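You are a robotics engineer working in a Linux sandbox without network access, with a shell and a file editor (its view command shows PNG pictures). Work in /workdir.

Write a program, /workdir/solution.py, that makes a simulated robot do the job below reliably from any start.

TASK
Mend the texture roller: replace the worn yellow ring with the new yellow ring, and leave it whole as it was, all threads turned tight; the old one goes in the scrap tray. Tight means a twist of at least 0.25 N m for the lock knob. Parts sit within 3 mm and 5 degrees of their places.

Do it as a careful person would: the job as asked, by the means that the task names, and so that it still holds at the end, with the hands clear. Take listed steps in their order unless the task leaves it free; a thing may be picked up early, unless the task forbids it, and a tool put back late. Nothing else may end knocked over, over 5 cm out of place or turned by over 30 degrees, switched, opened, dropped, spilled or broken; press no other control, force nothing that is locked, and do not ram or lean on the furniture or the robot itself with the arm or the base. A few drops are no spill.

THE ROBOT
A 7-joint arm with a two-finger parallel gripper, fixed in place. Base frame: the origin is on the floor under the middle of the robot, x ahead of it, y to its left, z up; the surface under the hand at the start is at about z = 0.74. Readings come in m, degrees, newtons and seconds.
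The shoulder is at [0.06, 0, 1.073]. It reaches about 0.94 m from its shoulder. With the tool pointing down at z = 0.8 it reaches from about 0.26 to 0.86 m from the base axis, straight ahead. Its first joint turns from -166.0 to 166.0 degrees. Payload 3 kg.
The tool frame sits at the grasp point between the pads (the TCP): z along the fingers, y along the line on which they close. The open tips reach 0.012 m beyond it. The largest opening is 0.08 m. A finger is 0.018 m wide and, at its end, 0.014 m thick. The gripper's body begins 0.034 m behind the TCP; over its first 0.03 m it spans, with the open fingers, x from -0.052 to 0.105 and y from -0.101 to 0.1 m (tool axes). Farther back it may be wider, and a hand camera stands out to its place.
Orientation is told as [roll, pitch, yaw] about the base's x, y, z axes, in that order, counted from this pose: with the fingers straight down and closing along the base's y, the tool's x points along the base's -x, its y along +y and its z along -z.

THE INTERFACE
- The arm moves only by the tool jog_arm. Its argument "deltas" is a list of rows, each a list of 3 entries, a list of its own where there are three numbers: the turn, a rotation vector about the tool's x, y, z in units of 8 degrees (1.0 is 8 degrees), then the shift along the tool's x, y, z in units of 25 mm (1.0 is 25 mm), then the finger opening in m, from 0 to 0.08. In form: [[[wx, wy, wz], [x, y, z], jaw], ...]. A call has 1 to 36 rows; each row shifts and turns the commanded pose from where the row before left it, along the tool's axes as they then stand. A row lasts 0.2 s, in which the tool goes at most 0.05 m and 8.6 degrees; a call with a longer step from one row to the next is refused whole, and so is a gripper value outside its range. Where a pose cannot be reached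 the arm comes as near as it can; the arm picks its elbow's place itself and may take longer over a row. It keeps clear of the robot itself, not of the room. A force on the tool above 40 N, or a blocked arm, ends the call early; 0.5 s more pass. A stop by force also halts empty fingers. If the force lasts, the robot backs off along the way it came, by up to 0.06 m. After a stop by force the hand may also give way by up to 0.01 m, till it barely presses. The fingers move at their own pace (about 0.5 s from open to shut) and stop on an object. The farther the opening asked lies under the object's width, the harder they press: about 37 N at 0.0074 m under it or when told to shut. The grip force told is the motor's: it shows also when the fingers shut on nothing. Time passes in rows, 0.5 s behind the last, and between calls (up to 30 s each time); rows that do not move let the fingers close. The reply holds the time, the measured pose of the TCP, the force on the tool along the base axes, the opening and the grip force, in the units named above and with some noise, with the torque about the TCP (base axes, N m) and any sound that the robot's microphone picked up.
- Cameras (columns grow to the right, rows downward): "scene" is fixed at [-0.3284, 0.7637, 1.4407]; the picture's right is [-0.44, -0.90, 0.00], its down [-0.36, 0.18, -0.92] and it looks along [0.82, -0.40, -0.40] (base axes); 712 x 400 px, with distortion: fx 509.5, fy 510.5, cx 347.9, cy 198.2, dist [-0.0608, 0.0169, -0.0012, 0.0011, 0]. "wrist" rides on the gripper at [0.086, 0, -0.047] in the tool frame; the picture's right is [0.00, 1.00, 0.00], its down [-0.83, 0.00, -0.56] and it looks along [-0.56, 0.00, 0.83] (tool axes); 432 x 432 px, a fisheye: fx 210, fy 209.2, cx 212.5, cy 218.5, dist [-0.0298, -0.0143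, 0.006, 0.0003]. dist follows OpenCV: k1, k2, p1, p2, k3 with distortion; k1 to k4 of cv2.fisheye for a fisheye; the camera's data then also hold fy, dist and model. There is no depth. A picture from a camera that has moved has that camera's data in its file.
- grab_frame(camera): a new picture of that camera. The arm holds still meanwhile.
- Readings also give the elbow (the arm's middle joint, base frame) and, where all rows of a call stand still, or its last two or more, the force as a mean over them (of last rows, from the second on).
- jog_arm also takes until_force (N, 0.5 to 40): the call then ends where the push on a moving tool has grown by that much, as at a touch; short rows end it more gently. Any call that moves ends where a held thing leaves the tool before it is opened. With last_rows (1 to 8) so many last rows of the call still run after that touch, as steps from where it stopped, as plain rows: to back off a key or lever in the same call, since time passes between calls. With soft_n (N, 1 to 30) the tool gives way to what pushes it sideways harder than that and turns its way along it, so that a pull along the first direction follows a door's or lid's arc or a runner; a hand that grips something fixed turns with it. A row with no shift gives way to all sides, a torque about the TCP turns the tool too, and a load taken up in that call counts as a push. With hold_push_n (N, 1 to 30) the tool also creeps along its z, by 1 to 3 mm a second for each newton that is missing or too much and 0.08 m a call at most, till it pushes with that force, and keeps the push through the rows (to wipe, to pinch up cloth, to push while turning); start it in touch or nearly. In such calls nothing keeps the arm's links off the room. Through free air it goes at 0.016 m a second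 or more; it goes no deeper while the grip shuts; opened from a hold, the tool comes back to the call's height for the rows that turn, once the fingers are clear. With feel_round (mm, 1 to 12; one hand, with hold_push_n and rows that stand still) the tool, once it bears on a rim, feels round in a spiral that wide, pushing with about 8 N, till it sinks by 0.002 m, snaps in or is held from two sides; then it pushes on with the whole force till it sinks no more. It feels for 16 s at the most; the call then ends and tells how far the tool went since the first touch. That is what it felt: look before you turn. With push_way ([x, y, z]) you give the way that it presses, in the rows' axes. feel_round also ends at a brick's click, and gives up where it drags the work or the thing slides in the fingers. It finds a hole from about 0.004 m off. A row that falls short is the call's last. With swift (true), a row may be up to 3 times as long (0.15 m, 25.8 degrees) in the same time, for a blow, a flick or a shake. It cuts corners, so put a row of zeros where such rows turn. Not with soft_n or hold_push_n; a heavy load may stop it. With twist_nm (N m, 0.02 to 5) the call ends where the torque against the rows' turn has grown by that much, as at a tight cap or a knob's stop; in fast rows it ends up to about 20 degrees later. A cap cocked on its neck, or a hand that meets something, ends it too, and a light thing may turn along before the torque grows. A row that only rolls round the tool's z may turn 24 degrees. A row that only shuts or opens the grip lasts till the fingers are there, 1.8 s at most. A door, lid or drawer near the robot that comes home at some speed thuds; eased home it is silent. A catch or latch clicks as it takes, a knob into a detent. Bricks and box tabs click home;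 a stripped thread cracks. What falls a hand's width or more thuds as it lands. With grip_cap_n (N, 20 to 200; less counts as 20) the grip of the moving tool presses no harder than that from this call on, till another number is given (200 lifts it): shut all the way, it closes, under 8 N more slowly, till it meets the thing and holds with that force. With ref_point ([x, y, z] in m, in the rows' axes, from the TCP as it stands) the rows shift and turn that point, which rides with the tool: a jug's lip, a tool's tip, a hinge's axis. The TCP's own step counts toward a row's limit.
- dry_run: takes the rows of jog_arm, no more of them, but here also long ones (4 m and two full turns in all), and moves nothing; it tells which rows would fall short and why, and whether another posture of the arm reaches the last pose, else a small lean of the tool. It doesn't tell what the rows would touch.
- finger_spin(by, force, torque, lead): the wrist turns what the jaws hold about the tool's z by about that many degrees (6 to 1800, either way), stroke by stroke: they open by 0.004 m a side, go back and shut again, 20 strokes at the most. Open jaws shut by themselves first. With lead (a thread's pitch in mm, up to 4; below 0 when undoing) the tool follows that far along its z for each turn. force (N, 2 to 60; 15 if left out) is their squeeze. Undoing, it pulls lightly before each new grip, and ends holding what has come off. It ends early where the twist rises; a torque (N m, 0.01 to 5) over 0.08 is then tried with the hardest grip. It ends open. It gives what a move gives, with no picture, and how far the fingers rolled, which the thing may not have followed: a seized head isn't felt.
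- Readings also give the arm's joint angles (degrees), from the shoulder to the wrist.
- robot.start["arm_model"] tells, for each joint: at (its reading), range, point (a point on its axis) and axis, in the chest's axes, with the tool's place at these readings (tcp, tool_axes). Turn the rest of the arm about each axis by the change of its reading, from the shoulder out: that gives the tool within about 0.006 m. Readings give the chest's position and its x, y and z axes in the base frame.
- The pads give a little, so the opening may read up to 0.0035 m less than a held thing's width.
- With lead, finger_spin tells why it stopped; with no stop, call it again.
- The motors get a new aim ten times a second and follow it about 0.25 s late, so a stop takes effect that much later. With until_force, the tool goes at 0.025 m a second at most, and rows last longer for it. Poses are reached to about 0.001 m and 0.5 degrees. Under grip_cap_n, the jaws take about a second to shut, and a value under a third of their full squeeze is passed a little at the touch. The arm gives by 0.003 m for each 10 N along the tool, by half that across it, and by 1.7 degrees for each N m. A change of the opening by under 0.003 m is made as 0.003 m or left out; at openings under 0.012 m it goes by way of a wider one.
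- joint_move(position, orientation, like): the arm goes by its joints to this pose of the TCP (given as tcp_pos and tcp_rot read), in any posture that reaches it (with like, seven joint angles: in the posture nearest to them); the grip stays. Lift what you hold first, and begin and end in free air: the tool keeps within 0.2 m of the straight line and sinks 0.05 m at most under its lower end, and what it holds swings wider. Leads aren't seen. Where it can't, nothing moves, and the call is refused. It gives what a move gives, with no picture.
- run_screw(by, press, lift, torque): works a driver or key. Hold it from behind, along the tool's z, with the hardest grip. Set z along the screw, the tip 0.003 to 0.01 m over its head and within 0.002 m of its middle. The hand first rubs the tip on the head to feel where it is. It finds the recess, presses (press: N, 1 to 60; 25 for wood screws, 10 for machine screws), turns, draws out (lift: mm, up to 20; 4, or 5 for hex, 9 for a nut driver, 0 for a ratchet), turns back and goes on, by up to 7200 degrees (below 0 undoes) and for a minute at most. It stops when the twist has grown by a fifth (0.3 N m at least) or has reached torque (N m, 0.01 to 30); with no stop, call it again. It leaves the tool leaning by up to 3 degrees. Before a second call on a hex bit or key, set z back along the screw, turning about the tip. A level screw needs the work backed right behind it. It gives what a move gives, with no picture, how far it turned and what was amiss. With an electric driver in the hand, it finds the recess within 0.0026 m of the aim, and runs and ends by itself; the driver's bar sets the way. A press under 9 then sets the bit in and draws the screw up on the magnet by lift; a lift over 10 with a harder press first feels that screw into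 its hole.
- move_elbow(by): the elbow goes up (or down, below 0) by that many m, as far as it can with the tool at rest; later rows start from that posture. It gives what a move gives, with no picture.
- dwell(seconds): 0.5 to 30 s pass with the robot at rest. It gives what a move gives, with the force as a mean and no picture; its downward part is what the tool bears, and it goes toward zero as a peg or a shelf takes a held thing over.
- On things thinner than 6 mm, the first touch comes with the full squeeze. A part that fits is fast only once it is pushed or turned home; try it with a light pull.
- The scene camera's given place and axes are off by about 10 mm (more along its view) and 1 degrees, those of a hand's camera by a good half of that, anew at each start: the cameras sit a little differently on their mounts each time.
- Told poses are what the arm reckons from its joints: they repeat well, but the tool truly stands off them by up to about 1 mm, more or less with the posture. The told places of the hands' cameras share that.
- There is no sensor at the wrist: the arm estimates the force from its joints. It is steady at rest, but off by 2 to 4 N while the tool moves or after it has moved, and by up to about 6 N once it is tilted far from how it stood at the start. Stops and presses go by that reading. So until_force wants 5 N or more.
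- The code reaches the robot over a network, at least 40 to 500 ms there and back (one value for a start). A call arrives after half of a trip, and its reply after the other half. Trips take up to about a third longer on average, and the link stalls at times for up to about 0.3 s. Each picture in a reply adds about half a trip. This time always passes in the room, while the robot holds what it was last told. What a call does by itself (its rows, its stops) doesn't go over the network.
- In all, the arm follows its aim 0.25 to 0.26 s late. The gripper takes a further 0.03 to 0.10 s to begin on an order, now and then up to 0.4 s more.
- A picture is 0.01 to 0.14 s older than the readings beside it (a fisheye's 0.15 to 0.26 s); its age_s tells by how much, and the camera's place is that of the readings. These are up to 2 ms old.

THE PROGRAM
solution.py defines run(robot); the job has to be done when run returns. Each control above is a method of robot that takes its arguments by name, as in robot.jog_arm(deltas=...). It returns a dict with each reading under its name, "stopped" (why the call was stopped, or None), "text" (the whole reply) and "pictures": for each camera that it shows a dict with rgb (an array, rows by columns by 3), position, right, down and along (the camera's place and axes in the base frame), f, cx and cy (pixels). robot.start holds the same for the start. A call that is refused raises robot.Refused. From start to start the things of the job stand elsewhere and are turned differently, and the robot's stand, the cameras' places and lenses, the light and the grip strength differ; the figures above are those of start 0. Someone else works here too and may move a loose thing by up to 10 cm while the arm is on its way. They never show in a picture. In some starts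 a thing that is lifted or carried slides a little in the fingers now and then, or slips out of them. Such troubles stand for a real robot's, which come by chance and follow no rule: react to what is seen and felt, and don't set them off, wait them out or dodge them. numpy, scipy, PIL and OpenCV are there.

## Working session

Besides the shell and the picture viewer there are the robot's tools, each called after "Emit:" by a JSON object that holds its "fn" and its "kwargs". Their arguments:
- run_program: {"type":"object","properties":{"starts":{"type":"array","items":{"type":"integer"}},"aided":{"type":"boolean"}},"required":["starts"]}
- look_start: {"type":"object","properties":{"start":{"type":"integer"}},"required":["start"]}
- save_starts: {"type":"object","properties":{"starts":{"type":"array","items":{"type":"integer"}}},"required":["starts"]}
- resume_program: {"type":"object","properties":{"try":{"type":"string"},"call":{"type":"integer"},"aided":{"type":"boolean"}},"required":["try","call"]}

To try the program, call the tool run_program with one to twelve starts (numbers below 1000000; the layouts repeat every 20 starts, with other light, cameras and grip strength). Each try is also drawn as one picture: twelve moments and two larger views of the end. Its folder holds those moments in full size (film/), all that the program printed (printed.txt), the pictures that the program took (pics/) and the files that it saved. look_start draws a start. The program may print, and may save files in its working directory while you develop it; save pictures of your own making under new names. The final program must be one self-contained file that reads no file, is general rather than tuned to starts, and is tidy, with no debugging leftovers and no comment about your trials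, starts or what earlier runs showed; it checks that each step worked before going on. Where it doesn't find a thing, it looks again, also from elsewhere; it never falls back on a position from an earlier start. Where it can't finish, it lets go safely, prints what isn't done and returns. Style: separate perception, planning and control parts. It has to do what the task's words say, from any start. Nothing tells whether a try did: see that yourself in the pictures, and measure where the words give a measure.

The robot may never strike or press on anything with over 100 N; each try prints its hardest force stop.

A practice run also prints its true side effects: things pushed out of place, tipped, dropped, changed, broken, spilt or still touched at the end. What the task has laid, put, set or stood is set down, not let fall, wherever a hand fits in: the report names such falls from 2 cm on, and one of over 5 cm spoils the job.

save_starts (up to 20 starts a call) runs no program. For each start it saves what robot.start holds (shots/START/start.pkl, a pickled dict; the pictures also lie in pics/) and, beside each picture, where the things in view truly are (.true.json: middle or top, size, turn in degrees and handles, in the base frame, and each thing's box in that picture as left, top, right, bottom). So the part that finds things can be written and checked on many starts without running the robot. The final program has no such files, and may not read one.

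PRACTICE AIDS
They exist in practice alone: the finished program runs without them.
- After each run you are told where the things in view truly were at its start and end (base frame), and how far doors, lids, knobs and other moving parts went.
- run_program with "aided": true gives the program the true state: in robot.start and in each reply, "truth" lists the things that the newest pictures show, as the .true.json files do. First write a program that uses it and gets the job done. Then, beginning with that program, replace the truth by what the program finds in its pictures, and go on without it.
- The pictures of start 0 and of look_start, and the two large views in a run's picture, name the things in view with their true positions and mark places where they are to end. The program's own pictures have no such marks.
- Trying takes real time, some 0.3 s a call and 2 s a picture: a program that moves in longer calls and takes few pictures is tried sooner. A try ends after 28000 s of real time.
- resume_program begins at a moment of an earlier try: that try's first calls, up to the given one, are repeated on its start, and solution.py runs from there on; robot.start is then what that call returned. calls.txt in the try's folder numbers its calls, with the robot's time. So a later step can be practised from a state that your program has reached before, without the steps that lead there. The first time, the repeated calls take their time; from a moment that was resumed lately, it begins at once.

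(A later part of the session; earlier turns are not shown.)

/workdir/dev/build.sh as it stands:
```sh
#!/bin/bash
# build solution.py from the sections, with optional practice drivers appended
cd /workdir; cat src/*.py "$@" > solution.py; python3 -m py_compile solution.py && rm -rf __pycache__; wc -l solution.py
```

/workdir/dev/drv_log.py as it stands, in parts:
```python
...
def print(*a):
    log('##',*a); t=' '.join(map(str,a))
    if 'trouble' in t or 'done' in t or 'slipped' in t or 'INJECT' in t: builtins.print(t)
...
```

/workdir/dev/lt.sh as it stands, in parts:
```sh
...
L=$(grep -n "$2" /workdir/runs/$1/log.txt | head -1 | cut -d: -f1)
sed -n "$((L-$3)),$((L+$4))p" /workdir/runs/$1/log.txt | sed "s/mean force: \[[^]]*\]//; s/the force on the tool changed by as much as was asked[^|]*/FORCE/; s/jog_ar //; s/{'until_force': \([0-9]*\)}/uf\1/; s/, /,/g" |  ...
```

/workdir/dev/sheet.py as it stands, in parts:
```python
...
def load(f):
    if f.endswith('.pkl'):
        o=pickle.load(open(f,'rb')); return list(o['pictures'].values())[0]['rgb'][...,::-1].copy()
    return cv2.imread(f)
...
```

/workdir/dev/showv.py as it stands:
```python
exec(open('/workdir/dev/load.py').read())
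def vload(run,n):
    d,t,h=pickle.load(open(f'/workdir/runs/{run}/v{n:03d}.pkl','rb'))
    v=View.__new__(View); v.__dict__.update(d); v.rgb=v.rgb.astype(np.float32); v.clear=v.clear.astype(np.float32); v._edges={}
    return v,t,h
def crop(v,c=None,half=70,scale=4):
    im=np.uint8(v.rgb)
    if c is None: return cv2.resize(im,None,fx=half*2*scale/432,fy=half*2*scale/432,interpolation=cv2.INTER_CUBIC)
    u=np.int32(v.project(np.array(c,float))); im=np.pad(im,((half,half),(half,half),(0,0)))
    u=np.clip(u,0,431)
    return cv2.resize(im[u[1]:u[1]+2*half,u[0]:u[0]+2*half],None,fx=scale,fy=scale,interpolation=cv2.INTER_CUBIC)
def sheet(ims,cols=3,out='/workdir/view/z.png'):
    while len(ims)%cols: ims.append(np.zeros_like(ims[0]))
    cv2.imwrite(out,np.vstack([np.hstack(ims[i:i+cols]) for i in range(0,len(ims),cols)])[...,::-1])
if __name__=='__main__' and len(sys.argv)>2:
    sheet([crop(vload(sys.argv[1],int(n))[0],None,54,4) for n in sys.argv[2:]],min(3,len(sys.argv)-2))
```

Emit:
{"fn": "run_program", "kwargs": {"starts": [461,463,465,467,469,472,473,479], "aided": true}}

```text
start 461: the program ran to its end; ended at 1300 s after 413 calls; force stops 0; side effects: none; picture: runs/046_start461/film.png
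truly, at the start (base frame, m): red ring middle [0.3, 0.755, 0.776], turned 0.0 degrees; white spacer middle [0.3, 0.755, 0.79], turned 0.0 degrees; new yellow ring middle [0.417, 0.71, 0.75], turned 29.0 degrees; white spacer middle [0.3, 0.755, 0.819], turned 0.0 degrees; green ring middle [0.3, 0.755, 0.834], turned 0.0 degrees; white spacer middle [0.3, 0.755, 0.848], turned 0.0 degrees; red ring middle [0.3, 0.755, 0.863], turned 0.0 degrees; end flange middle [0.3, 0.755, 0.878], turned 0.0 degrees; lock knob middle [0.3, 0.755, 0.893], turned 0.0 degrees; worn yellow ring middle [0.3, 0.755, 0.805], turned 0.0 degrees; scrap tray top [0.03, 0.785, 0.744], turned 0.0 degrees
truly, at the end (base frame, m): red ring middle [0.3, 0.755, 0.776], turned 0.0 degrees; white spacer middle [0.3, 0.755, 0.79], turned 0.0 degrees; new yellow ring middle [0.299, 0.756, 0.805], turned 45.0 degrees; white spacer middle [0.299, 0.756, 0.819], turned 105.0 degrees; green ring middle [0.299, 0.755, 0.834], turned -72.0 degrees; white spacer middle [0.3, 0.755, 0.848], turned 1.0 degrees; red ring middle [0.3, 0.755, 0.863], turned -15.0 degrees; end flange middle [0.301, 0.755, 0.878], turned -30.0 degrees; lock knob middle [0.3, 0.755, 0.893], turned -107.0 degrees; worn yellow ring middle [0.03, 0.783, 0.754], turned -41.0 degrees; scrap tray top [0.03, 0.785, 0.744], turned 0.0 degrees; scrap tray middle [0.03, 0.785, 0.757], turned 0.0 degrees; leaflet middle [0.345, 1.072, 0.873], turned -1.0 degrees
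INJECT off lock knob at [-0.01  -0.009  0.179]
  the lock knob has slipped out of the fingers
  the end flange has slipped out of the fingers
INJECT off worn yellow ring at [ 0.    -0.002  0.171]
  the worn yellow ring has slipped out of the fingers
INJECT on middle spacer at [ 0.005 -0.009  0.174]
  the middle spacer has slipped out of the fingers
done

start 463: the program ran to its end; ended at 1313 s after 416 calls; force stops 0; side effects: none; picture: runs/046_start463/film.png
truly, at the start (base frame, m): red ring middle [0.357, 0.569, 0.776], turned -45.0 degrees; white spacer middle [0.357, 0.569, 0.79], turned -45.0 degrees; new yellow ring middle [0.283, 0.448, 0.75], turned 57.0 degrees; white spacer middle [0.357, 0.569, 0.819], turned -45.0 degrees; green ring middle [0.357, 0.569, 0.834], turned -45.0 degrees; white spacer middle [0.357, 0.569, 0.848], turned -45.0 degrees; red ring middle [0.357, 0.569, 0.863], turned -45.0 degrees; end flange middle [0.357, 0.569, 0.878], turned -45.0 degrees; lock knob middle [0.357, 0.569, 0.893], turned -45.0 degrees; worn yellow ring middle [0.357, 0.569, 0.805], turned -45.0 degrees; scrap tray top [0.188, 0.781, 0.744], turned -45.0 degrees
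truly, at the end (base frame, m): red ring middle [0.357, 0.569, 0.776], turned -45.0 degrees; white spacer middle [0.357, 0.569, 0.79], turned -45.0 degrees; new yellow ring middle [0.357, 0.569, 0.805], turned 42.0 degrees; white spacer middle [0.357, 0.57, 0.819], turned -7.0 degrees; green ring middle [0.357, 0.57, 0.834], turned 1.0 degrees; white spacer middle [0.357, 0.569, 0.848], turned -30.0 degrees; red ring middle [0.358, 0.569, 0.863], turned -33.0 degrees; end flange middle [0.357, 0.57, 0.878], turned -30.0 degrees; lock knob middle [0.357, 0.569, 0.893], turned -98.0 degrees; worn yellow ring middle [0.183, 0.786, 0.754], turned 129.0 degrees; scrap tray top [0.183, 0.785, 0.744], turned -49.0 degrees; scrap tray middle [0.183, 0.785, 0.757], turned -49.0 degrees; leaflet middle [0.529, 0.821, 0.873], turned -35.0 degrees
INJECT off lock knob at [ 0.002 -0.007  0.17 ]
  the lock knob has slipped out of the fingers
  the upper red ring has slipped out of the fingers
INJECT off green ring at [-0.006  0.     0.181]
  the green ring has slipped out of the fingers
INJECT off worn yellow ring at [-0.009  0.009  0.182]
  the worn yellow ring has slipped out of the fingers
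  the worn yellow ring has slipped out of the fingers
INJECT on middle spacer at [ 0.011 -0.011  0.175]
  the middle spacer has slipped out of the fingers
done

start 465: the program ran to its end; ended at 1271 s after 438 calls; force stops 0; side effects: scrap tray was pushed out of place; picture: runs/046_start465/film.png
truly, at the start (base frame, m): red ring middle [0.35, 0.655, 0.776], turned 0.0 degrees; white spacer middle [0.35, 0.655, 0.79], turned 0.0 degrees; new yellow ring middle [0.322, 0.772, 0.75], turned 64.0 degrees; white spacer middle [0.35, 0.655, 0.819], turned 0.0 degrees; green ring middle [0.35, 0.655, 0.834], turned 0.0 degrees; white spacer middle [0.35, 0.655, 0.848], turned 0.0 degrees; red ring middle [0.35, 0.655, 0.863], turned 0.0 degrees; end flange middle [0.35, 0.655, 0.878], turned 0.0 degrees; lock knob middle [0.35, 0.655, 0.893], turned 0.0 degrees; worn yellow ring middle [0.35, 0.655, 0.805], turned 0.0 degrees; scrap tray top [0.08, 0.685, 0.744], turned 0.0 degrees
truly, at the end (base frame, m): red ring middle [0.349, 0.656, 0.776], turned 0.0 degrees; white spacer middle [0.349, 0.656, 0.79], turned 0.0 degrees; new yellow ring middle [0.349, 0.655, 0.805], turned -149.0 degrees; white spacer middle [0.35, 0.655, 0.819], turned 46.0 degrees; green ring middle [0.35, 0.655, 0.834], turned -12.0 degrees; white spacer middle [0.35, 0.655, 0.848], turned 0.0 degrees; red ring middle [0.35, 0.655, 0.863], turned -11.0 degrees; end flange middle [0.35, 0.654, 0.878], turned 84.0 degrees; lock knob middle [0.35, 0.655, 0.893], turned -25.0 degrees; worn yellow ring middle [-0.012, 0.665, 0.754], turned 29.0 degrees; scrap tray top [-0.012, 0.664, 0.744], turned -31.0 degrees; scrap tray middle [-0.012, 0.664, 0.757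], turned -31.0 degrees
INJECT off end flange at [-0.004  0.003  0.169]
  the end flange has slipped out of the fingers
INJECT off upper red ring at [-0.008 -0.009  0.18 ]
  the upper red ring has slipped out of the fingers
INJECT off middle spacer at [-0.001 -0.007  0.166]
  the middle spacer has slipped out of the fingers
  the worn yellow ring has slipped out of the fingers
INJECT on new yellow ring at [ 0.015 -0.008  0.181]
  the new yellow ring has slipped out of the fingers
  the green ring has slipped out of the fingers
  the end flange has slipped out of the fingers
done

start 467: the program ran to its end; ended at 1409 s after 424 calls; force stops 0; side effects: none; picture: runs/046_start467/film.png
truly, at the start (base frame, m): red ring middle [0.755, -0.2, 0.776], turned -90.0 degrees; white spacer middle [0.755, -0.2, 0.79], turned -90.0 degrees; new yellow ring middle [0.631, -0.096, 0.75], turned -174.0 degrees; white spacer middle [0.755, -0.2, 0.819], turned -90.0 degrees; green ring middle [0.755, -0.2, 0.834], turned -90.0 degrees; white spacer middle [0.755, -0.2, 0.848], turned -90.0 degrees; red ring middle [0.755, -0.2, 0.863], turned -90.0 degrees; end flange middle [0.755, -0.2, 0.878], turned -90.0 degrees; lock knob middle [0.755, -0.2, 0.893], turned -90.0 degrees; worn yellow ring middle [0.755, -0.2, 0.805], turned -90.0 degrees; scrap tray top [0.785, 0.07, 0.744], turned -90.0 degrees
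truly, at the end (base frame, m): red ring middle [0.755, -0.2, 0.776], turned -90.0 degrees; white spacer middle [0.755, -0.2, 0.79], turned -90.0 degrees; new yellow ring middle [0.755, -0.2, 0.805], turned -150.0 degrees; white spacer middle [0.755, -0.2, 0.819], turned -120.0 degrees; green ring middle [0.755, -0.2, 0.834], turned -90.0 degrees; white spacer middle [0.755, -0.2, 0.848], turned -132.0 degrees; red ring middle [0.755, -0.201, 0.863], turned -120.0 degrees; end flange middle [0.755, -0.2, 0.878], turned -105.0 degrees; lock knob middle [0.755, -0.2, 0.893], turned -111.0 degrees; worn yellow ring middle [0.785, 0.077, 0.754], turned 6.0 degrees; scrap tray top [0.785, 0.078, 0.744], turned -94.0 degrees; scrap tray middle [0.785, 0.078, 0.757], turned -94.0 degrees
INJECT off lock knob at [-0.002  0.001  0.173]
  the lock knob has slipped out of the fingers
INJECT off top spacer at [-0.005  0.001  0.171]
  the top spacer has slipped out of the fingers
INJECT off worn yellow ring at [-0.001  0.007  0.184]
  the worn yellow ring has slipped out of the fingers
INJECT on new yellow ring at [-0.001  0.012  0.18 ]
  the new yellow ring has slipped out of the fingers
  the new yellow ring has slipped out of the fingers
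done

start 469: the program ran to its end; ended at 1222 s after 367 calls; force stops 0; side effects: none; picture: runs/046_start469/film.png
truly, at the start (base frame, m): red ring middle [0.569, 0.428, 0.776], turned -45.0 degrees; white spacer middle [0.569, 0.428, 0.79], turned -45.0 degrees; new yellow ring middle [0.683, 0.363, 0.75], turned 107.0 degrees; white spacer middle [0.569, 0.428, 0.819], turned -45.0 degrees; green ring middle [0.569, 0.428, 0.834], turned -45.0 degrees; white spacer middle [0.569, 0.428, 0.848], turned -45.0 degrees; red ring middle [0.569, 0.428, 0.863], turned -45.0 degrees; end flange middle [0.569, 0.428, 0.878], turned -45.0 degrees; lock knob middle [0.569, 0.428, 0.893], turned -45.0 degrees; worn yellow ring middle [0.569, 0.428, 0.805], turned -45.0 degrees; scrap tray top [0.4, 0.64, 0.744], turned -45.0 degrees; scrap tray middle [0.4, 0.64, 0.757], turned -45.0 degrees
truly, at the end (base frame, m): red ring middle [0.57, 0.428, 0.776], turned -45.0 degrees; white spacer middle [0.57, 0.428, 0.79], turned -45.0 degrees; new yellow ring middle [0.569, 0.428, 0.805], turned 14.0 degrees; white spacer middle [0.569, 0.427, 0.819], turned 0.0 degrees; green ring middle [0.57, 0.428, 0.834], turned -45.0 degrees; white spacer middle [0.569, 0.428, 0.848], turned -45.0 degrees; red ring middle [0.57, 0.428, 0.863], turned -68.0 degrees; end flange middle [0.57, 0.427, 0.878], turned -44.0 degrees; lock knob middle [0.569, 0.428, 0.893], turned -54.0 degrees; worn yellow ring middle [0.4, 0.642, 0.754], turned -94.0 degrees; scrap tray top [0.4, 0.64, 0.744], turned -45.0 degrees; scrap tray middle [0.4, 0.64, 0.757], turned -45.0 degrees; leaflet middle [0.757, 0.664, 0.873], turned -55.0 degrees
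INJECT off upper red ring at [-0.009 -0.001  0.175]
  the upper red ring has slipped out of the fingers
INJECT off worn yellow ring at [-0.015 -0.001  0.18 ]
  the worn yellow ring has slipped out of the fingers
INJECT on new yellow ring at [ 0.01  -0.007  0.179]
  the new yellow ring has slipped out of the fingers
done

start 472: the program ran to its end; ended at 1636 s after 482 calls; force stops 0; side effects: none; picture: runs/046_start472/film.png
truly, at the start (base frame, m): red ring middle [0.251, -0.604, 0.776], turned -135.0 degrees; white spacer middle [0.251, -0.604, 0.79], turned -135.0 degrees; new yellow ring middle [0.211, -0.524, 0.75], turned 44.0 degrees; white spacer middle [0.251, -0.604, 0.819], turned -135.0 degrees; green ring middle [0.251, -0.604, 0.834], turned -135.0 degrees; white spacer middle [0.251, -0.604, 0.848], turned -135.0 degrees; red ring middle [0.251, -0.604, 0.863], turned -135.0 degrees; end flange middle [0.251, -0.604, 0.878], turned -135.0 degrees; lock knob middle [0.251, -0.604, 0.893], turned -135.0 degrees; worn yellow ring middle [0.251, -0.604, 0.805], turned -135.0 degrees; scrap tray top [0.463, -0.435, 0.744], turned -135.0 degrees; scrap tray middle [0.463, -0.435, 0.757], turned -135.0 degrees
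truly, at the end (base frame, m): red ring middle [0.251, -0.604, 0.776], turned -136.0 degrees; white spacer middle [0.251, -0.604, 0.79], turned -136.0 degrees; new yellow ring middle [0.251, -0.604, 0.805], turned -15.0 degrees; white spacer middle [0.252, -0.605, 0.819], turned -70.0 degrees; green ring middle [0.251, -0.604, 0.834], turned -150.0 degrees; white spacer middle [0.251, -0.605, 0.848], turned -105.0 degrees; red ring middle [0.252, -0.604, 0.863], turned -155.0 degrees; end flange middle [0.252, -0.605, 0.878], turned -62.0 degrees; lock knob middle [0.251, -0.604, 0.893], turned -111.0 degrees; worn yellow ring middle [0.461, -0.435, 0.754], turned -79.0 degrees; scrap tray top [0.463, -0.435, 0.744], turned -135.0 degrees; scrap tray middle [0.463, -0.435, 0.757], turned -135.0 degrees
INJECT off lock knob at [0.    0.002 0.18 ]
  the lock knob has slipped out of the fingers
  the lock knob has slipped out of the fingers
INJECT off end flange at [-0.002 -0.004  0.165]
  the end flange has slipped out of the fingers
INJECT off middle spacer at [ 0.009 -0.001  0.178]
  the middle spacer has slipped out of the fingers
INJECT on new yellow ring at [-0.002  0.001  0.181]
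  the new yellow ring has slipped out of the fingers
  the lock knob has slipped out of the fingers
  the lock knob has slipped out of the fingers
done

start 473: the program ran to its end; ended at 1179 s after 382 calls; force stops 0; side effects: none; picture: runs/046_start473/film.png
truly, at the start (base frame, m): red ring middle [0.3, 0.655, 0.776], turned 0.0 degrees; white spacer middle [0.3, 0.655, 0.79], turned 0.0 degrees; new yellow ring middle [0.407, 0.733, 0.75], turned -126.0 degrees; white spacer middle [0.3, 0.655, 0.819], turned 0.0 degrees; green ring middle [0.3, 0.655, 0.834], turned 0.0 degrees; white spacer middle [0.3, 0.655, 0.848], turned 0.0 degrees; red ring middle [0.3, 0.655, 0.863], turned 0.0 degrees; end flange middle [0.3, 0.655, 0.878], turned 0.0 degrees; lock knob middle [0.3, 0.655, 0.893], turned 0.0 degrees; worn yellow ring middle [0.3, 0.655, 0.805], turned 0.0 degrees; scrap tray top [0.03, 0.685, 0.744], turned 0.0 degrees
truly, at the end (base frame, m): red ring middle [0.3, 0.655, 0.776], turned 0.0 degrees; white spacer middle [0.3, 0.655, 0.79], turned 0.0 degrees; new yellow ring middle [0.3, 0.655, 0.805], turned -117.0 degrees; white spacer middle [0.3, 0.655, 0.819], turned -31.0 degrees; green ring middle [0.299, 0.655, 0.834], turned 11.0 degrees; white spacer middle [0.3, 0.655, 0.848], turned -60.0 degrees; red ring middle [0.301, 0.655, 0.863], turned 1.0 degrees; end flange middle [0.3, 0.654, 0.878], turned 122.0 degrees; lock knob middle [0.3, 0.655, 0.893], turned -6.0 degrees; worn yellow ring middle [0.029, 0.684, 0.754], turned 120.0 degrees; scrap tray top [0.03, 0.685, 0.744], turned 0.0 degrees; scrap tray middle [0.03, 0.685, 0.757], turned 0.0 degrees; leaflet middle [0.308, 0.963, 0.873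], turned 13.0 degrees
INJECT off end flange at [-0.001 -0.004  0.167]
  the end flange has slipped out of the fingers
INJECT off top spacer at [0.003 0.002 0.169]
  the top spacer has slipped out of the fingers
INJECT on new yellow ring at [0.    0.001 0.181]
  the new yellow ring has slipped out of the fingers
INJECT on end flange at [ 0.009 -0.008  0.174]
  the end flange has slipped out of the fingers
done

start 479: the program ran to its end; ended at 970 s after 289 calls; force stops 0; side effects: roll yellow2 on the floor; picture: runs/046_start479/film.png
truly, at the start (base frame, m): red ring middle [0.711, 0.286, 0.776], turned -45.0 degrees; white spacer middle [0.711, 0.286, 0.79], turned -45.0 degrees; new yellow ring middle [0.722, 0.063, 0.75], turned 8.0 degrees; white spacer middle [0.711, 0.286, 0.819], turned -45.0 degrees; green ring middle [0.711, 0.286, 0.834], turned -45.0 degrees; white spacer middle [0.711, 0.286, 0.848], turned -45.0 degrees; red ring middle [0.711, 0.286, 0.863], turned -45.0 degrees; end flange middle [0.711, 0.286, 0.878], turned -45.0 degrees; lock knob middle [0.711, 0.286, 0.893], turned -45.0 degrees; worn yellow ring middle [0.711, 0.286, 0.805], turned -45.0 degrees; scrap tray top [0.541, 0.498, 0.744], turned -45.0 degrees
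truly, at the end (base frame, m): red ring middle [0.711, 0.286, 0.776], turned -45.0 degrees; white spacer middle [0.711, 0.286, 0.79], turned -45.0 degrees; white spacer middle [0.769, 0.461, 0.744], turned -33.0 degrees; green ring middle [0.863, 0.15, 0.75], turned -47.0 degrees; white spacer middle [0.575, 0.101, 0.744], turned -46.0 degrees; red ring middle [0.454, 0.271, 0.75], turned -63.0 degrees; end flange middle [0.489, 0.43, 0.745], turned 47.0 degrees; lock knob middle [0.551, 0.222, 0.75], turned 5.0 degrees; worn yellow ring middle [0.541, 0.499, 0.754], turned -60.0 degrees
INJECT off end flange at [-0.013  0.006  0.172]
  the end flange has slipped out of the fingers
INJECT on new yellow ring at [-0.016  0.007  0.18 ]
  the new yellow ring has slipped out of the fingers
  trouble: the new yellow ring is not found
  trouble: the new yellow ring is not found
  trouble: the new yellow ring is not found
  trouble: the new yellow ring is not found
  trouble: the new yellow ring is not found
not done: look for the new yellow ring
```

```bash
cd /workdir; python3 - <<'EOF'
import pickle,glob
last=None
for f in sorted(glob.glob('/workdir/runs/046_start465/v*.pkl')):
    d,t,h=pickle.load(open(f,'rb'))
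    for x in t or []:
        if x['name']=='scrap tray' and 'centre' in x:
            if x['centre']!=last: print(f[-8:],x['centre'],x.get('yaw',x.get('turn')))
            last=x['centre']; lastf=f
EOF
grep -n "##\|find_tray" runs/046_start465/log.txt | cut -c1-110
```

```text
v004.pkl [0.08, 0.685, 0.757] 0.0
v053.pkl [-0.011, 0.664, 0.757] -31.0
v075.pkl [-0.012, 0.664, 0.757] -31.0
2:## look at the bench
27:     find_tray [0.0808 0.6843 0.74  ] -0.1 
30:## take off the lock knob
52:## take off the end flange
64:## INJECT off end flange at [-0.004  0.003  0.169]
66:##   the end flange has slipped out of the fingers
68:## look for the end flange
88:## lay the end flange straight
108:## take off the upper red ring
120:## INJECT off upper red ring at [-0.008 -0.009  0.18 ]
122:##   the upper red ring has slipped out of the fingers
124:## look for the upper red ring
143:## take off the top spacer
165:## take off the green ring
187:## take off the middle spacer
200:## INJECT off middle spacer at [-0.001 -0.007  0.166]
202:##   the middle spacer has slipped out of the fingers
204:## look for the middle spacer
223:## take off the worn yellow ring
247:## put the worn yellow ring in the scrap tray
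259:##   the worn yellow ring has slipped out of the fingers
261:## look for the worn yellow ring
281:## put the worn yellow ring in the scrap tray
297:     find_tray [-0.0116  0.6638  0.74  ] 59.0 
304:     find_tray [-0.0124  0.6654  0.74  ] 59.2 
310:## put on the new yellow ring
340:## put on the new yellow ring
352:## INJECT on new yellow ring at [ 0.015 -0.008  0.181]
354:##   the new yellow ring has slipped out of the fingers
356:## look for the new yellow ring
375:## put on the new yellow ring
396:## put on the middle spacer
415:## put on the green ring
429:##   the green ring has slipped out of the fingers
431:## look for the green ring
453:## put on the green ring
472:## put on the top spacer
493:## put on the upper red ring
513:## put on the end flange
527:##   the end flange has slipped out of the fingers
529:## look for the end flange
549:## put on the end flange
570:## put on the lock knob
595:## turn the lock knob tight
606:## look the work over
619:     find_tray [-0.0136  0.6637  0.74  ] 59.3 
623:## done
```

```bash
cd /workdir; sed -n '52,87p' runs/046_start465/log.txt | grep -v "fit_disc pin" | sed "s/mean force: \[[^]]*\]//; s/the force on the tool changed by as much as was asked[^|]*/FORCE/; s/, /,/g" | cut -c1-200; ls runs/046_start465/v0[3-5]*; python3 dev/showv.py 046_start465 $(ls runs/046_start465/v0[3-6]*.pkl | head -6 | sed 's/.*v0*//; s/.pkl//')
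```

```text
## take off the end flange
     plan grip [ 0. 46.] cost 1.64 [0.347 0.656 0.889] [ 71.  39.   3.  94. -64.  53. -63.]
38 jog_ar 7  t261 [0.5021,0.5687,0.9402] [0.0,0.2,-113.9] F [-1.2,0.0,-0.4] w 0.0536   
39 jog_ar 12  t264 [0.3473,0.6561,0.9404] [-0.5,46.0,179.3] F [-0.9,-0.2,-1.4] w 0.0716   
41 PICTURE [ 59.  36.  20.  94. -69.  61. -64.]
     find_stud [2.42 0.24 0.  ] 
42 jog_ar 2  t267 [0.3492,0.6563,0.9005] [-0.5,46.0,179.4] F [-2.7,-0.3,-0.6] w 0.0716   
43 jog_ar 3 {'until_force': 6} t268 [0.3493,0.6565,0.8896] [-0.4,45.9,179.5] F [-0.2,-0.2,0.2] w 0.0716   
44 jog_ar 1 {'grip_cap_n': 40} t270 [0.3495,0.6563,0.8898] [-0.6,46.0,179.4] F [-0.5,-0.4,-0.3] w 0.0476   
45 jog_ar 4 {'until_force': 15} t271 [0.35,0.656,0.9067] [-0.5,45.9,179.4] F [-2.9,0.4,-3.7] w 0.0476   
46 jog_ar 1  t272 [0.3505,0.6556,0.9203] [-0.4,45.9,179.4] F [-1.3,0.2,-4.6] w 0.0476   
47 jog_ar 1  t273 [0.3434,0.6588,0.921] [-0.5,46.0,179.5] F [0.5,-0.2,-3.4] w 0.0476   
## INJECT off end flange at [-0.004  0.003  0.169]
48 jog_ar 1  t274 [0.3435,0.6587,0.9212] [-0.5,46.0,179.5] F [-0.3,-0.8,-2.0] w 0.0616  |heard: thud 
##   the end flange has slipped out of the fingers
-- call 49
## look for the end flange
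     plan looks_down [-0.14 35.    0.  ] cost 0.17 [0.3   0.66  1.022] [ 62.  28.  18.  93. -49.  63. -78.]
50 jog_ar 1  t277 [0.344,0.6587,0.94] [-0.5,45.9,179.5] F [-1.0,0.9,-0.4] w 0.0616   
51 jog_ar 4  t279 [0.3008,0.6592,1.0225] [0.1,34.9,179.9] F [-0.4,-1.1,-1.8] w 0.0796   
53 PICTURE [ 55.  29.  27.  92. -53.  65. -76.]
     fit_disc confirm black 0.44 moved [-0.   0.5  0. ] tilt 0.0 lock knob err [0.2 1.2 0. ] tilt 0 
     spot_part end flange: ['[0.1281 0.6929 0.745 ] tilt 0 end flange err [-0.9  1.9 -0. ] tilt 180'] (3s)
     plan looks_down [14.843 35.     0.   ] cost 0.21 [0.106 0.739 0.842] [ 88.  49.   5.  82. -51.  53. -70.]
54 jog_ar 12  t287 [0.1063,0.7394,0.842] [-0.2,34.9,-165.3] F [-2.4,0.6,-1.5] w 0.0796   
56 PICTURE [ 74.  52.  25.  81. -66.  60. -65.]
     plan looks_down [14.757 35.     0.   ] cost 0.15 [0.027 0.692 0.842] [ 93.  43.   8.  92. -52.  54. -61.]
57 jog_ar 4  t290 [0.1071,0.7389,0.9402] [-0.1,34.8,-165.2] F [-1.9,-0.5,-1.3] w 0.0796   
58 jog_ar 8  t292 [0.0268,0.6933,0.8421] [-0.1,35.0,-165.5] F [-0.9,0.1,-1.4] w 0.0796   
60 PICTURE [ 77.  47.  28.  91. -66.  63. -56.]
     plan looks_down [-0.343 35.     0.   ] cost 0.14 [0.085 0.634 0.842] [ 84.  37.  12. 102. -52.  58. -50.]
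61 jog_ar 4  t295 [0.0275,0.6932,0.9403] [-0.1,34.8,-165.4] F [-0.8,0.2,-3.2] w 0.0796   
62 jog_ar 7  t297 [0.0852,0.6347,0.8423] [-0.3,35.1,179.5] F [-0.1,-0.1,-1.3] w 0.0796   
64 PICTURE [ 72.  40.  27. 102. -61.  64. -46.]
     pin_down end flange True [0.1281 0.6924 0.745 ] tilt 0 end flange err [-0.9  1.4  0. ] tilt 180 (7s)
-- call 64
runs/046_start465/v034.pkl
runs/046_start465/v041.pkl
runs/046_start465/v053.pkl
runs/046_start465/v056.pkl
```

View /workdir/view/z.png

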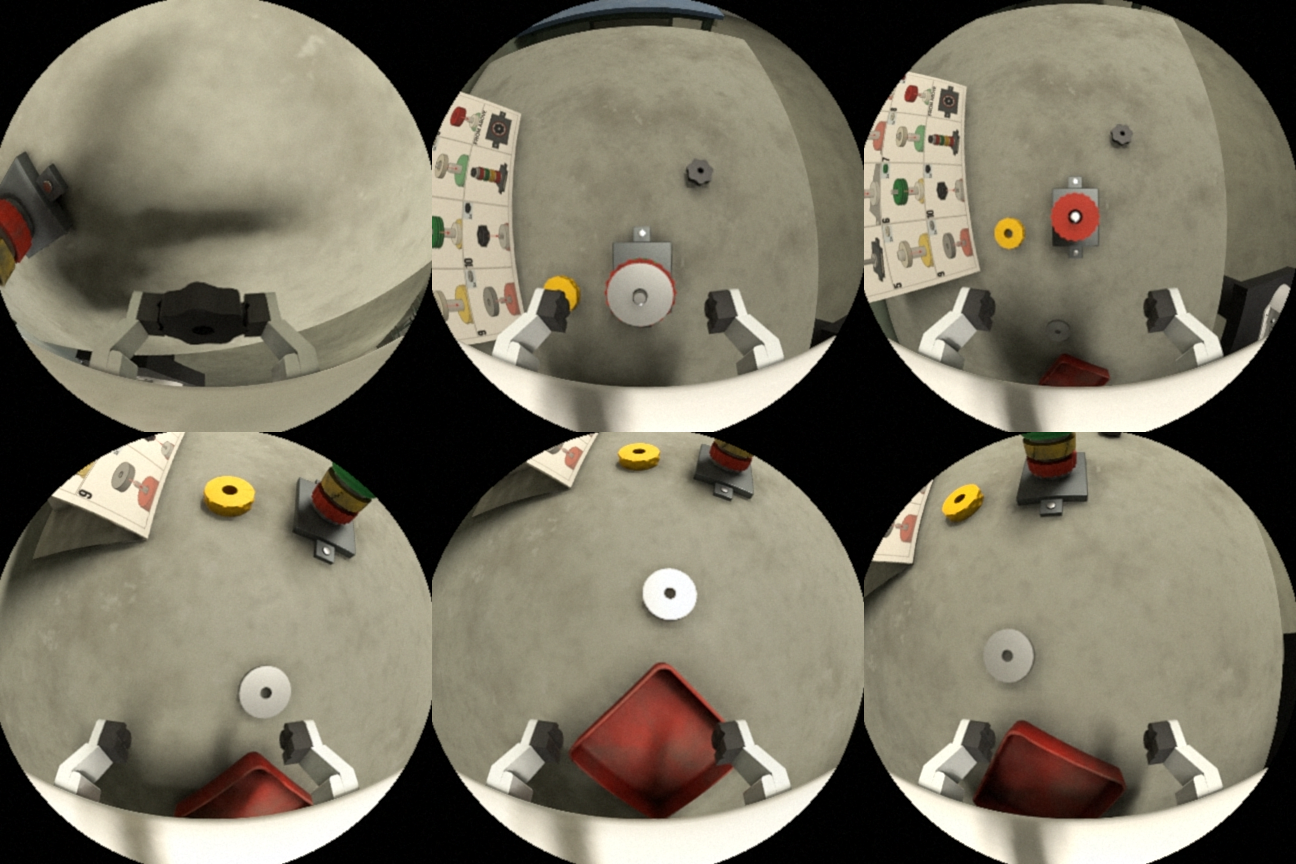

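```bash
cd /workdir; dev/build.sh; rm -rf dev/src_047; cp -r src dev/src_047; awk 'length>100' solution.py | wc -l; grep -n "open(\|pickle\|truth\|import \|print(\|sleep" solution.py; grep -n -i "#.*\(trial\|start\|run\|earlier\|layout\)\|\"\"\".*\(trial\|earlier\|layout\)" solution.py; sed -n '/    def drag/,/    def fetch/p;/    def pin_down/,/    def confirm/p' solution.py
```

```text
2077 solution.py
0
9:from collections import Counter
10:from contextlib import suppress
11:from copy import copy
12:from dataclasses import dataclass
13:from functools import partial
14:from itertools import combinations, islice, product
16:import cv2
17:import numpy as np
18:from scipy.optimize import least_squares
19:from scipy.spatial.transform import Rotation
2042:            print(word)
2047:                print(f'  the {self.hold.part.name} has slipped out of the fingers')
2051:                print(f'  trouble: {trouble}')
2077:    print('done' if left is None else f'not done: {left}, and the steps after that')
    def pin_down(self, views, part, guess):
        """Measure a part, however it lies, from several sides; return whether it is there."""
        kind = part.kind
        floors = np.unique(np.maximum(guess.centre[2] - np.array([0.01, 0.02, np.inf]), TABLE))
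        places = np.reshape([level_grid(at_height(guess.centre, z), 0.021, 0.003) for z in floors],
                            (-1, 3))
        guesses = [guess] + resting_guesses(views, kind, places, every_axis(kind), 4 + kind.lobes)
        rough, _ = best_of(fit_disc(views, kind, each, 0.003, 0.004, 0.12) for each in guesses)
        pose, support = best_of(
            fit_disc(views, kind, Pose(rough.centre, up * rough.axis), 0.002, 0.003, 0.1)
            for up in ((1, -1) if kind.hub else (1,)))
        if (support < (CERTAIN if kind.is_thin and not pose.is_level else SURE)
                or 2 * sum(looks_like(view, kind, pose) for view in views) < len(views)
                or pose.centre[2] < TABLE + kind.clearance(pose.axis) - 0.006
                or not self.is_unclaimed(pose.centre, part)):
            return False
        if pose.is_level:
            pose.axis = np.sign(pose.axis[2]) * UP
        lowest = TABLE + kind.clearance(pose.axis)
        if pose.centre[2] < lowest + 0.002:
            pose.centre[2] = lowest
        part.pose = pose
        if kind == KNOB and pose.tilt < FLAT and apart(pose.centre, self.axis) < 0.005:
            self.take_away(part)
            self.stack.append(part)
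        return True

    def confirm(self, view, part):
    def drag(self, part):
        """Set the fingertips on a loose part and slide it to where it may be gripped."""
        arm, slide = self.arm, self.tactics.way_out(part)
        goal = self.tactics.press(arm.joints, part)
        self.lose(part)
        self.travel(need(goal, f'the {part.name} is out of reach'), goal.p + 0.03 * UP)
        if arm.feel(goal.p - 0.006 * UP, 0.002):
            arm.slide_pressed(slide)
        arm.lift(arm.p[2] + 0.04)

    def shift(self, part):
        """Take a loose part in any way and lay it where it is easy to take."""
        goal = self.tactics.any_grip(self.arm.joints, part)
        if goal is None:
            self.drag(part)
            raise Trouble(f'the fingers could not get round the {part.name}')
        if self.take(part, goal):
            self.lay()

    def fetch(self, part):
```

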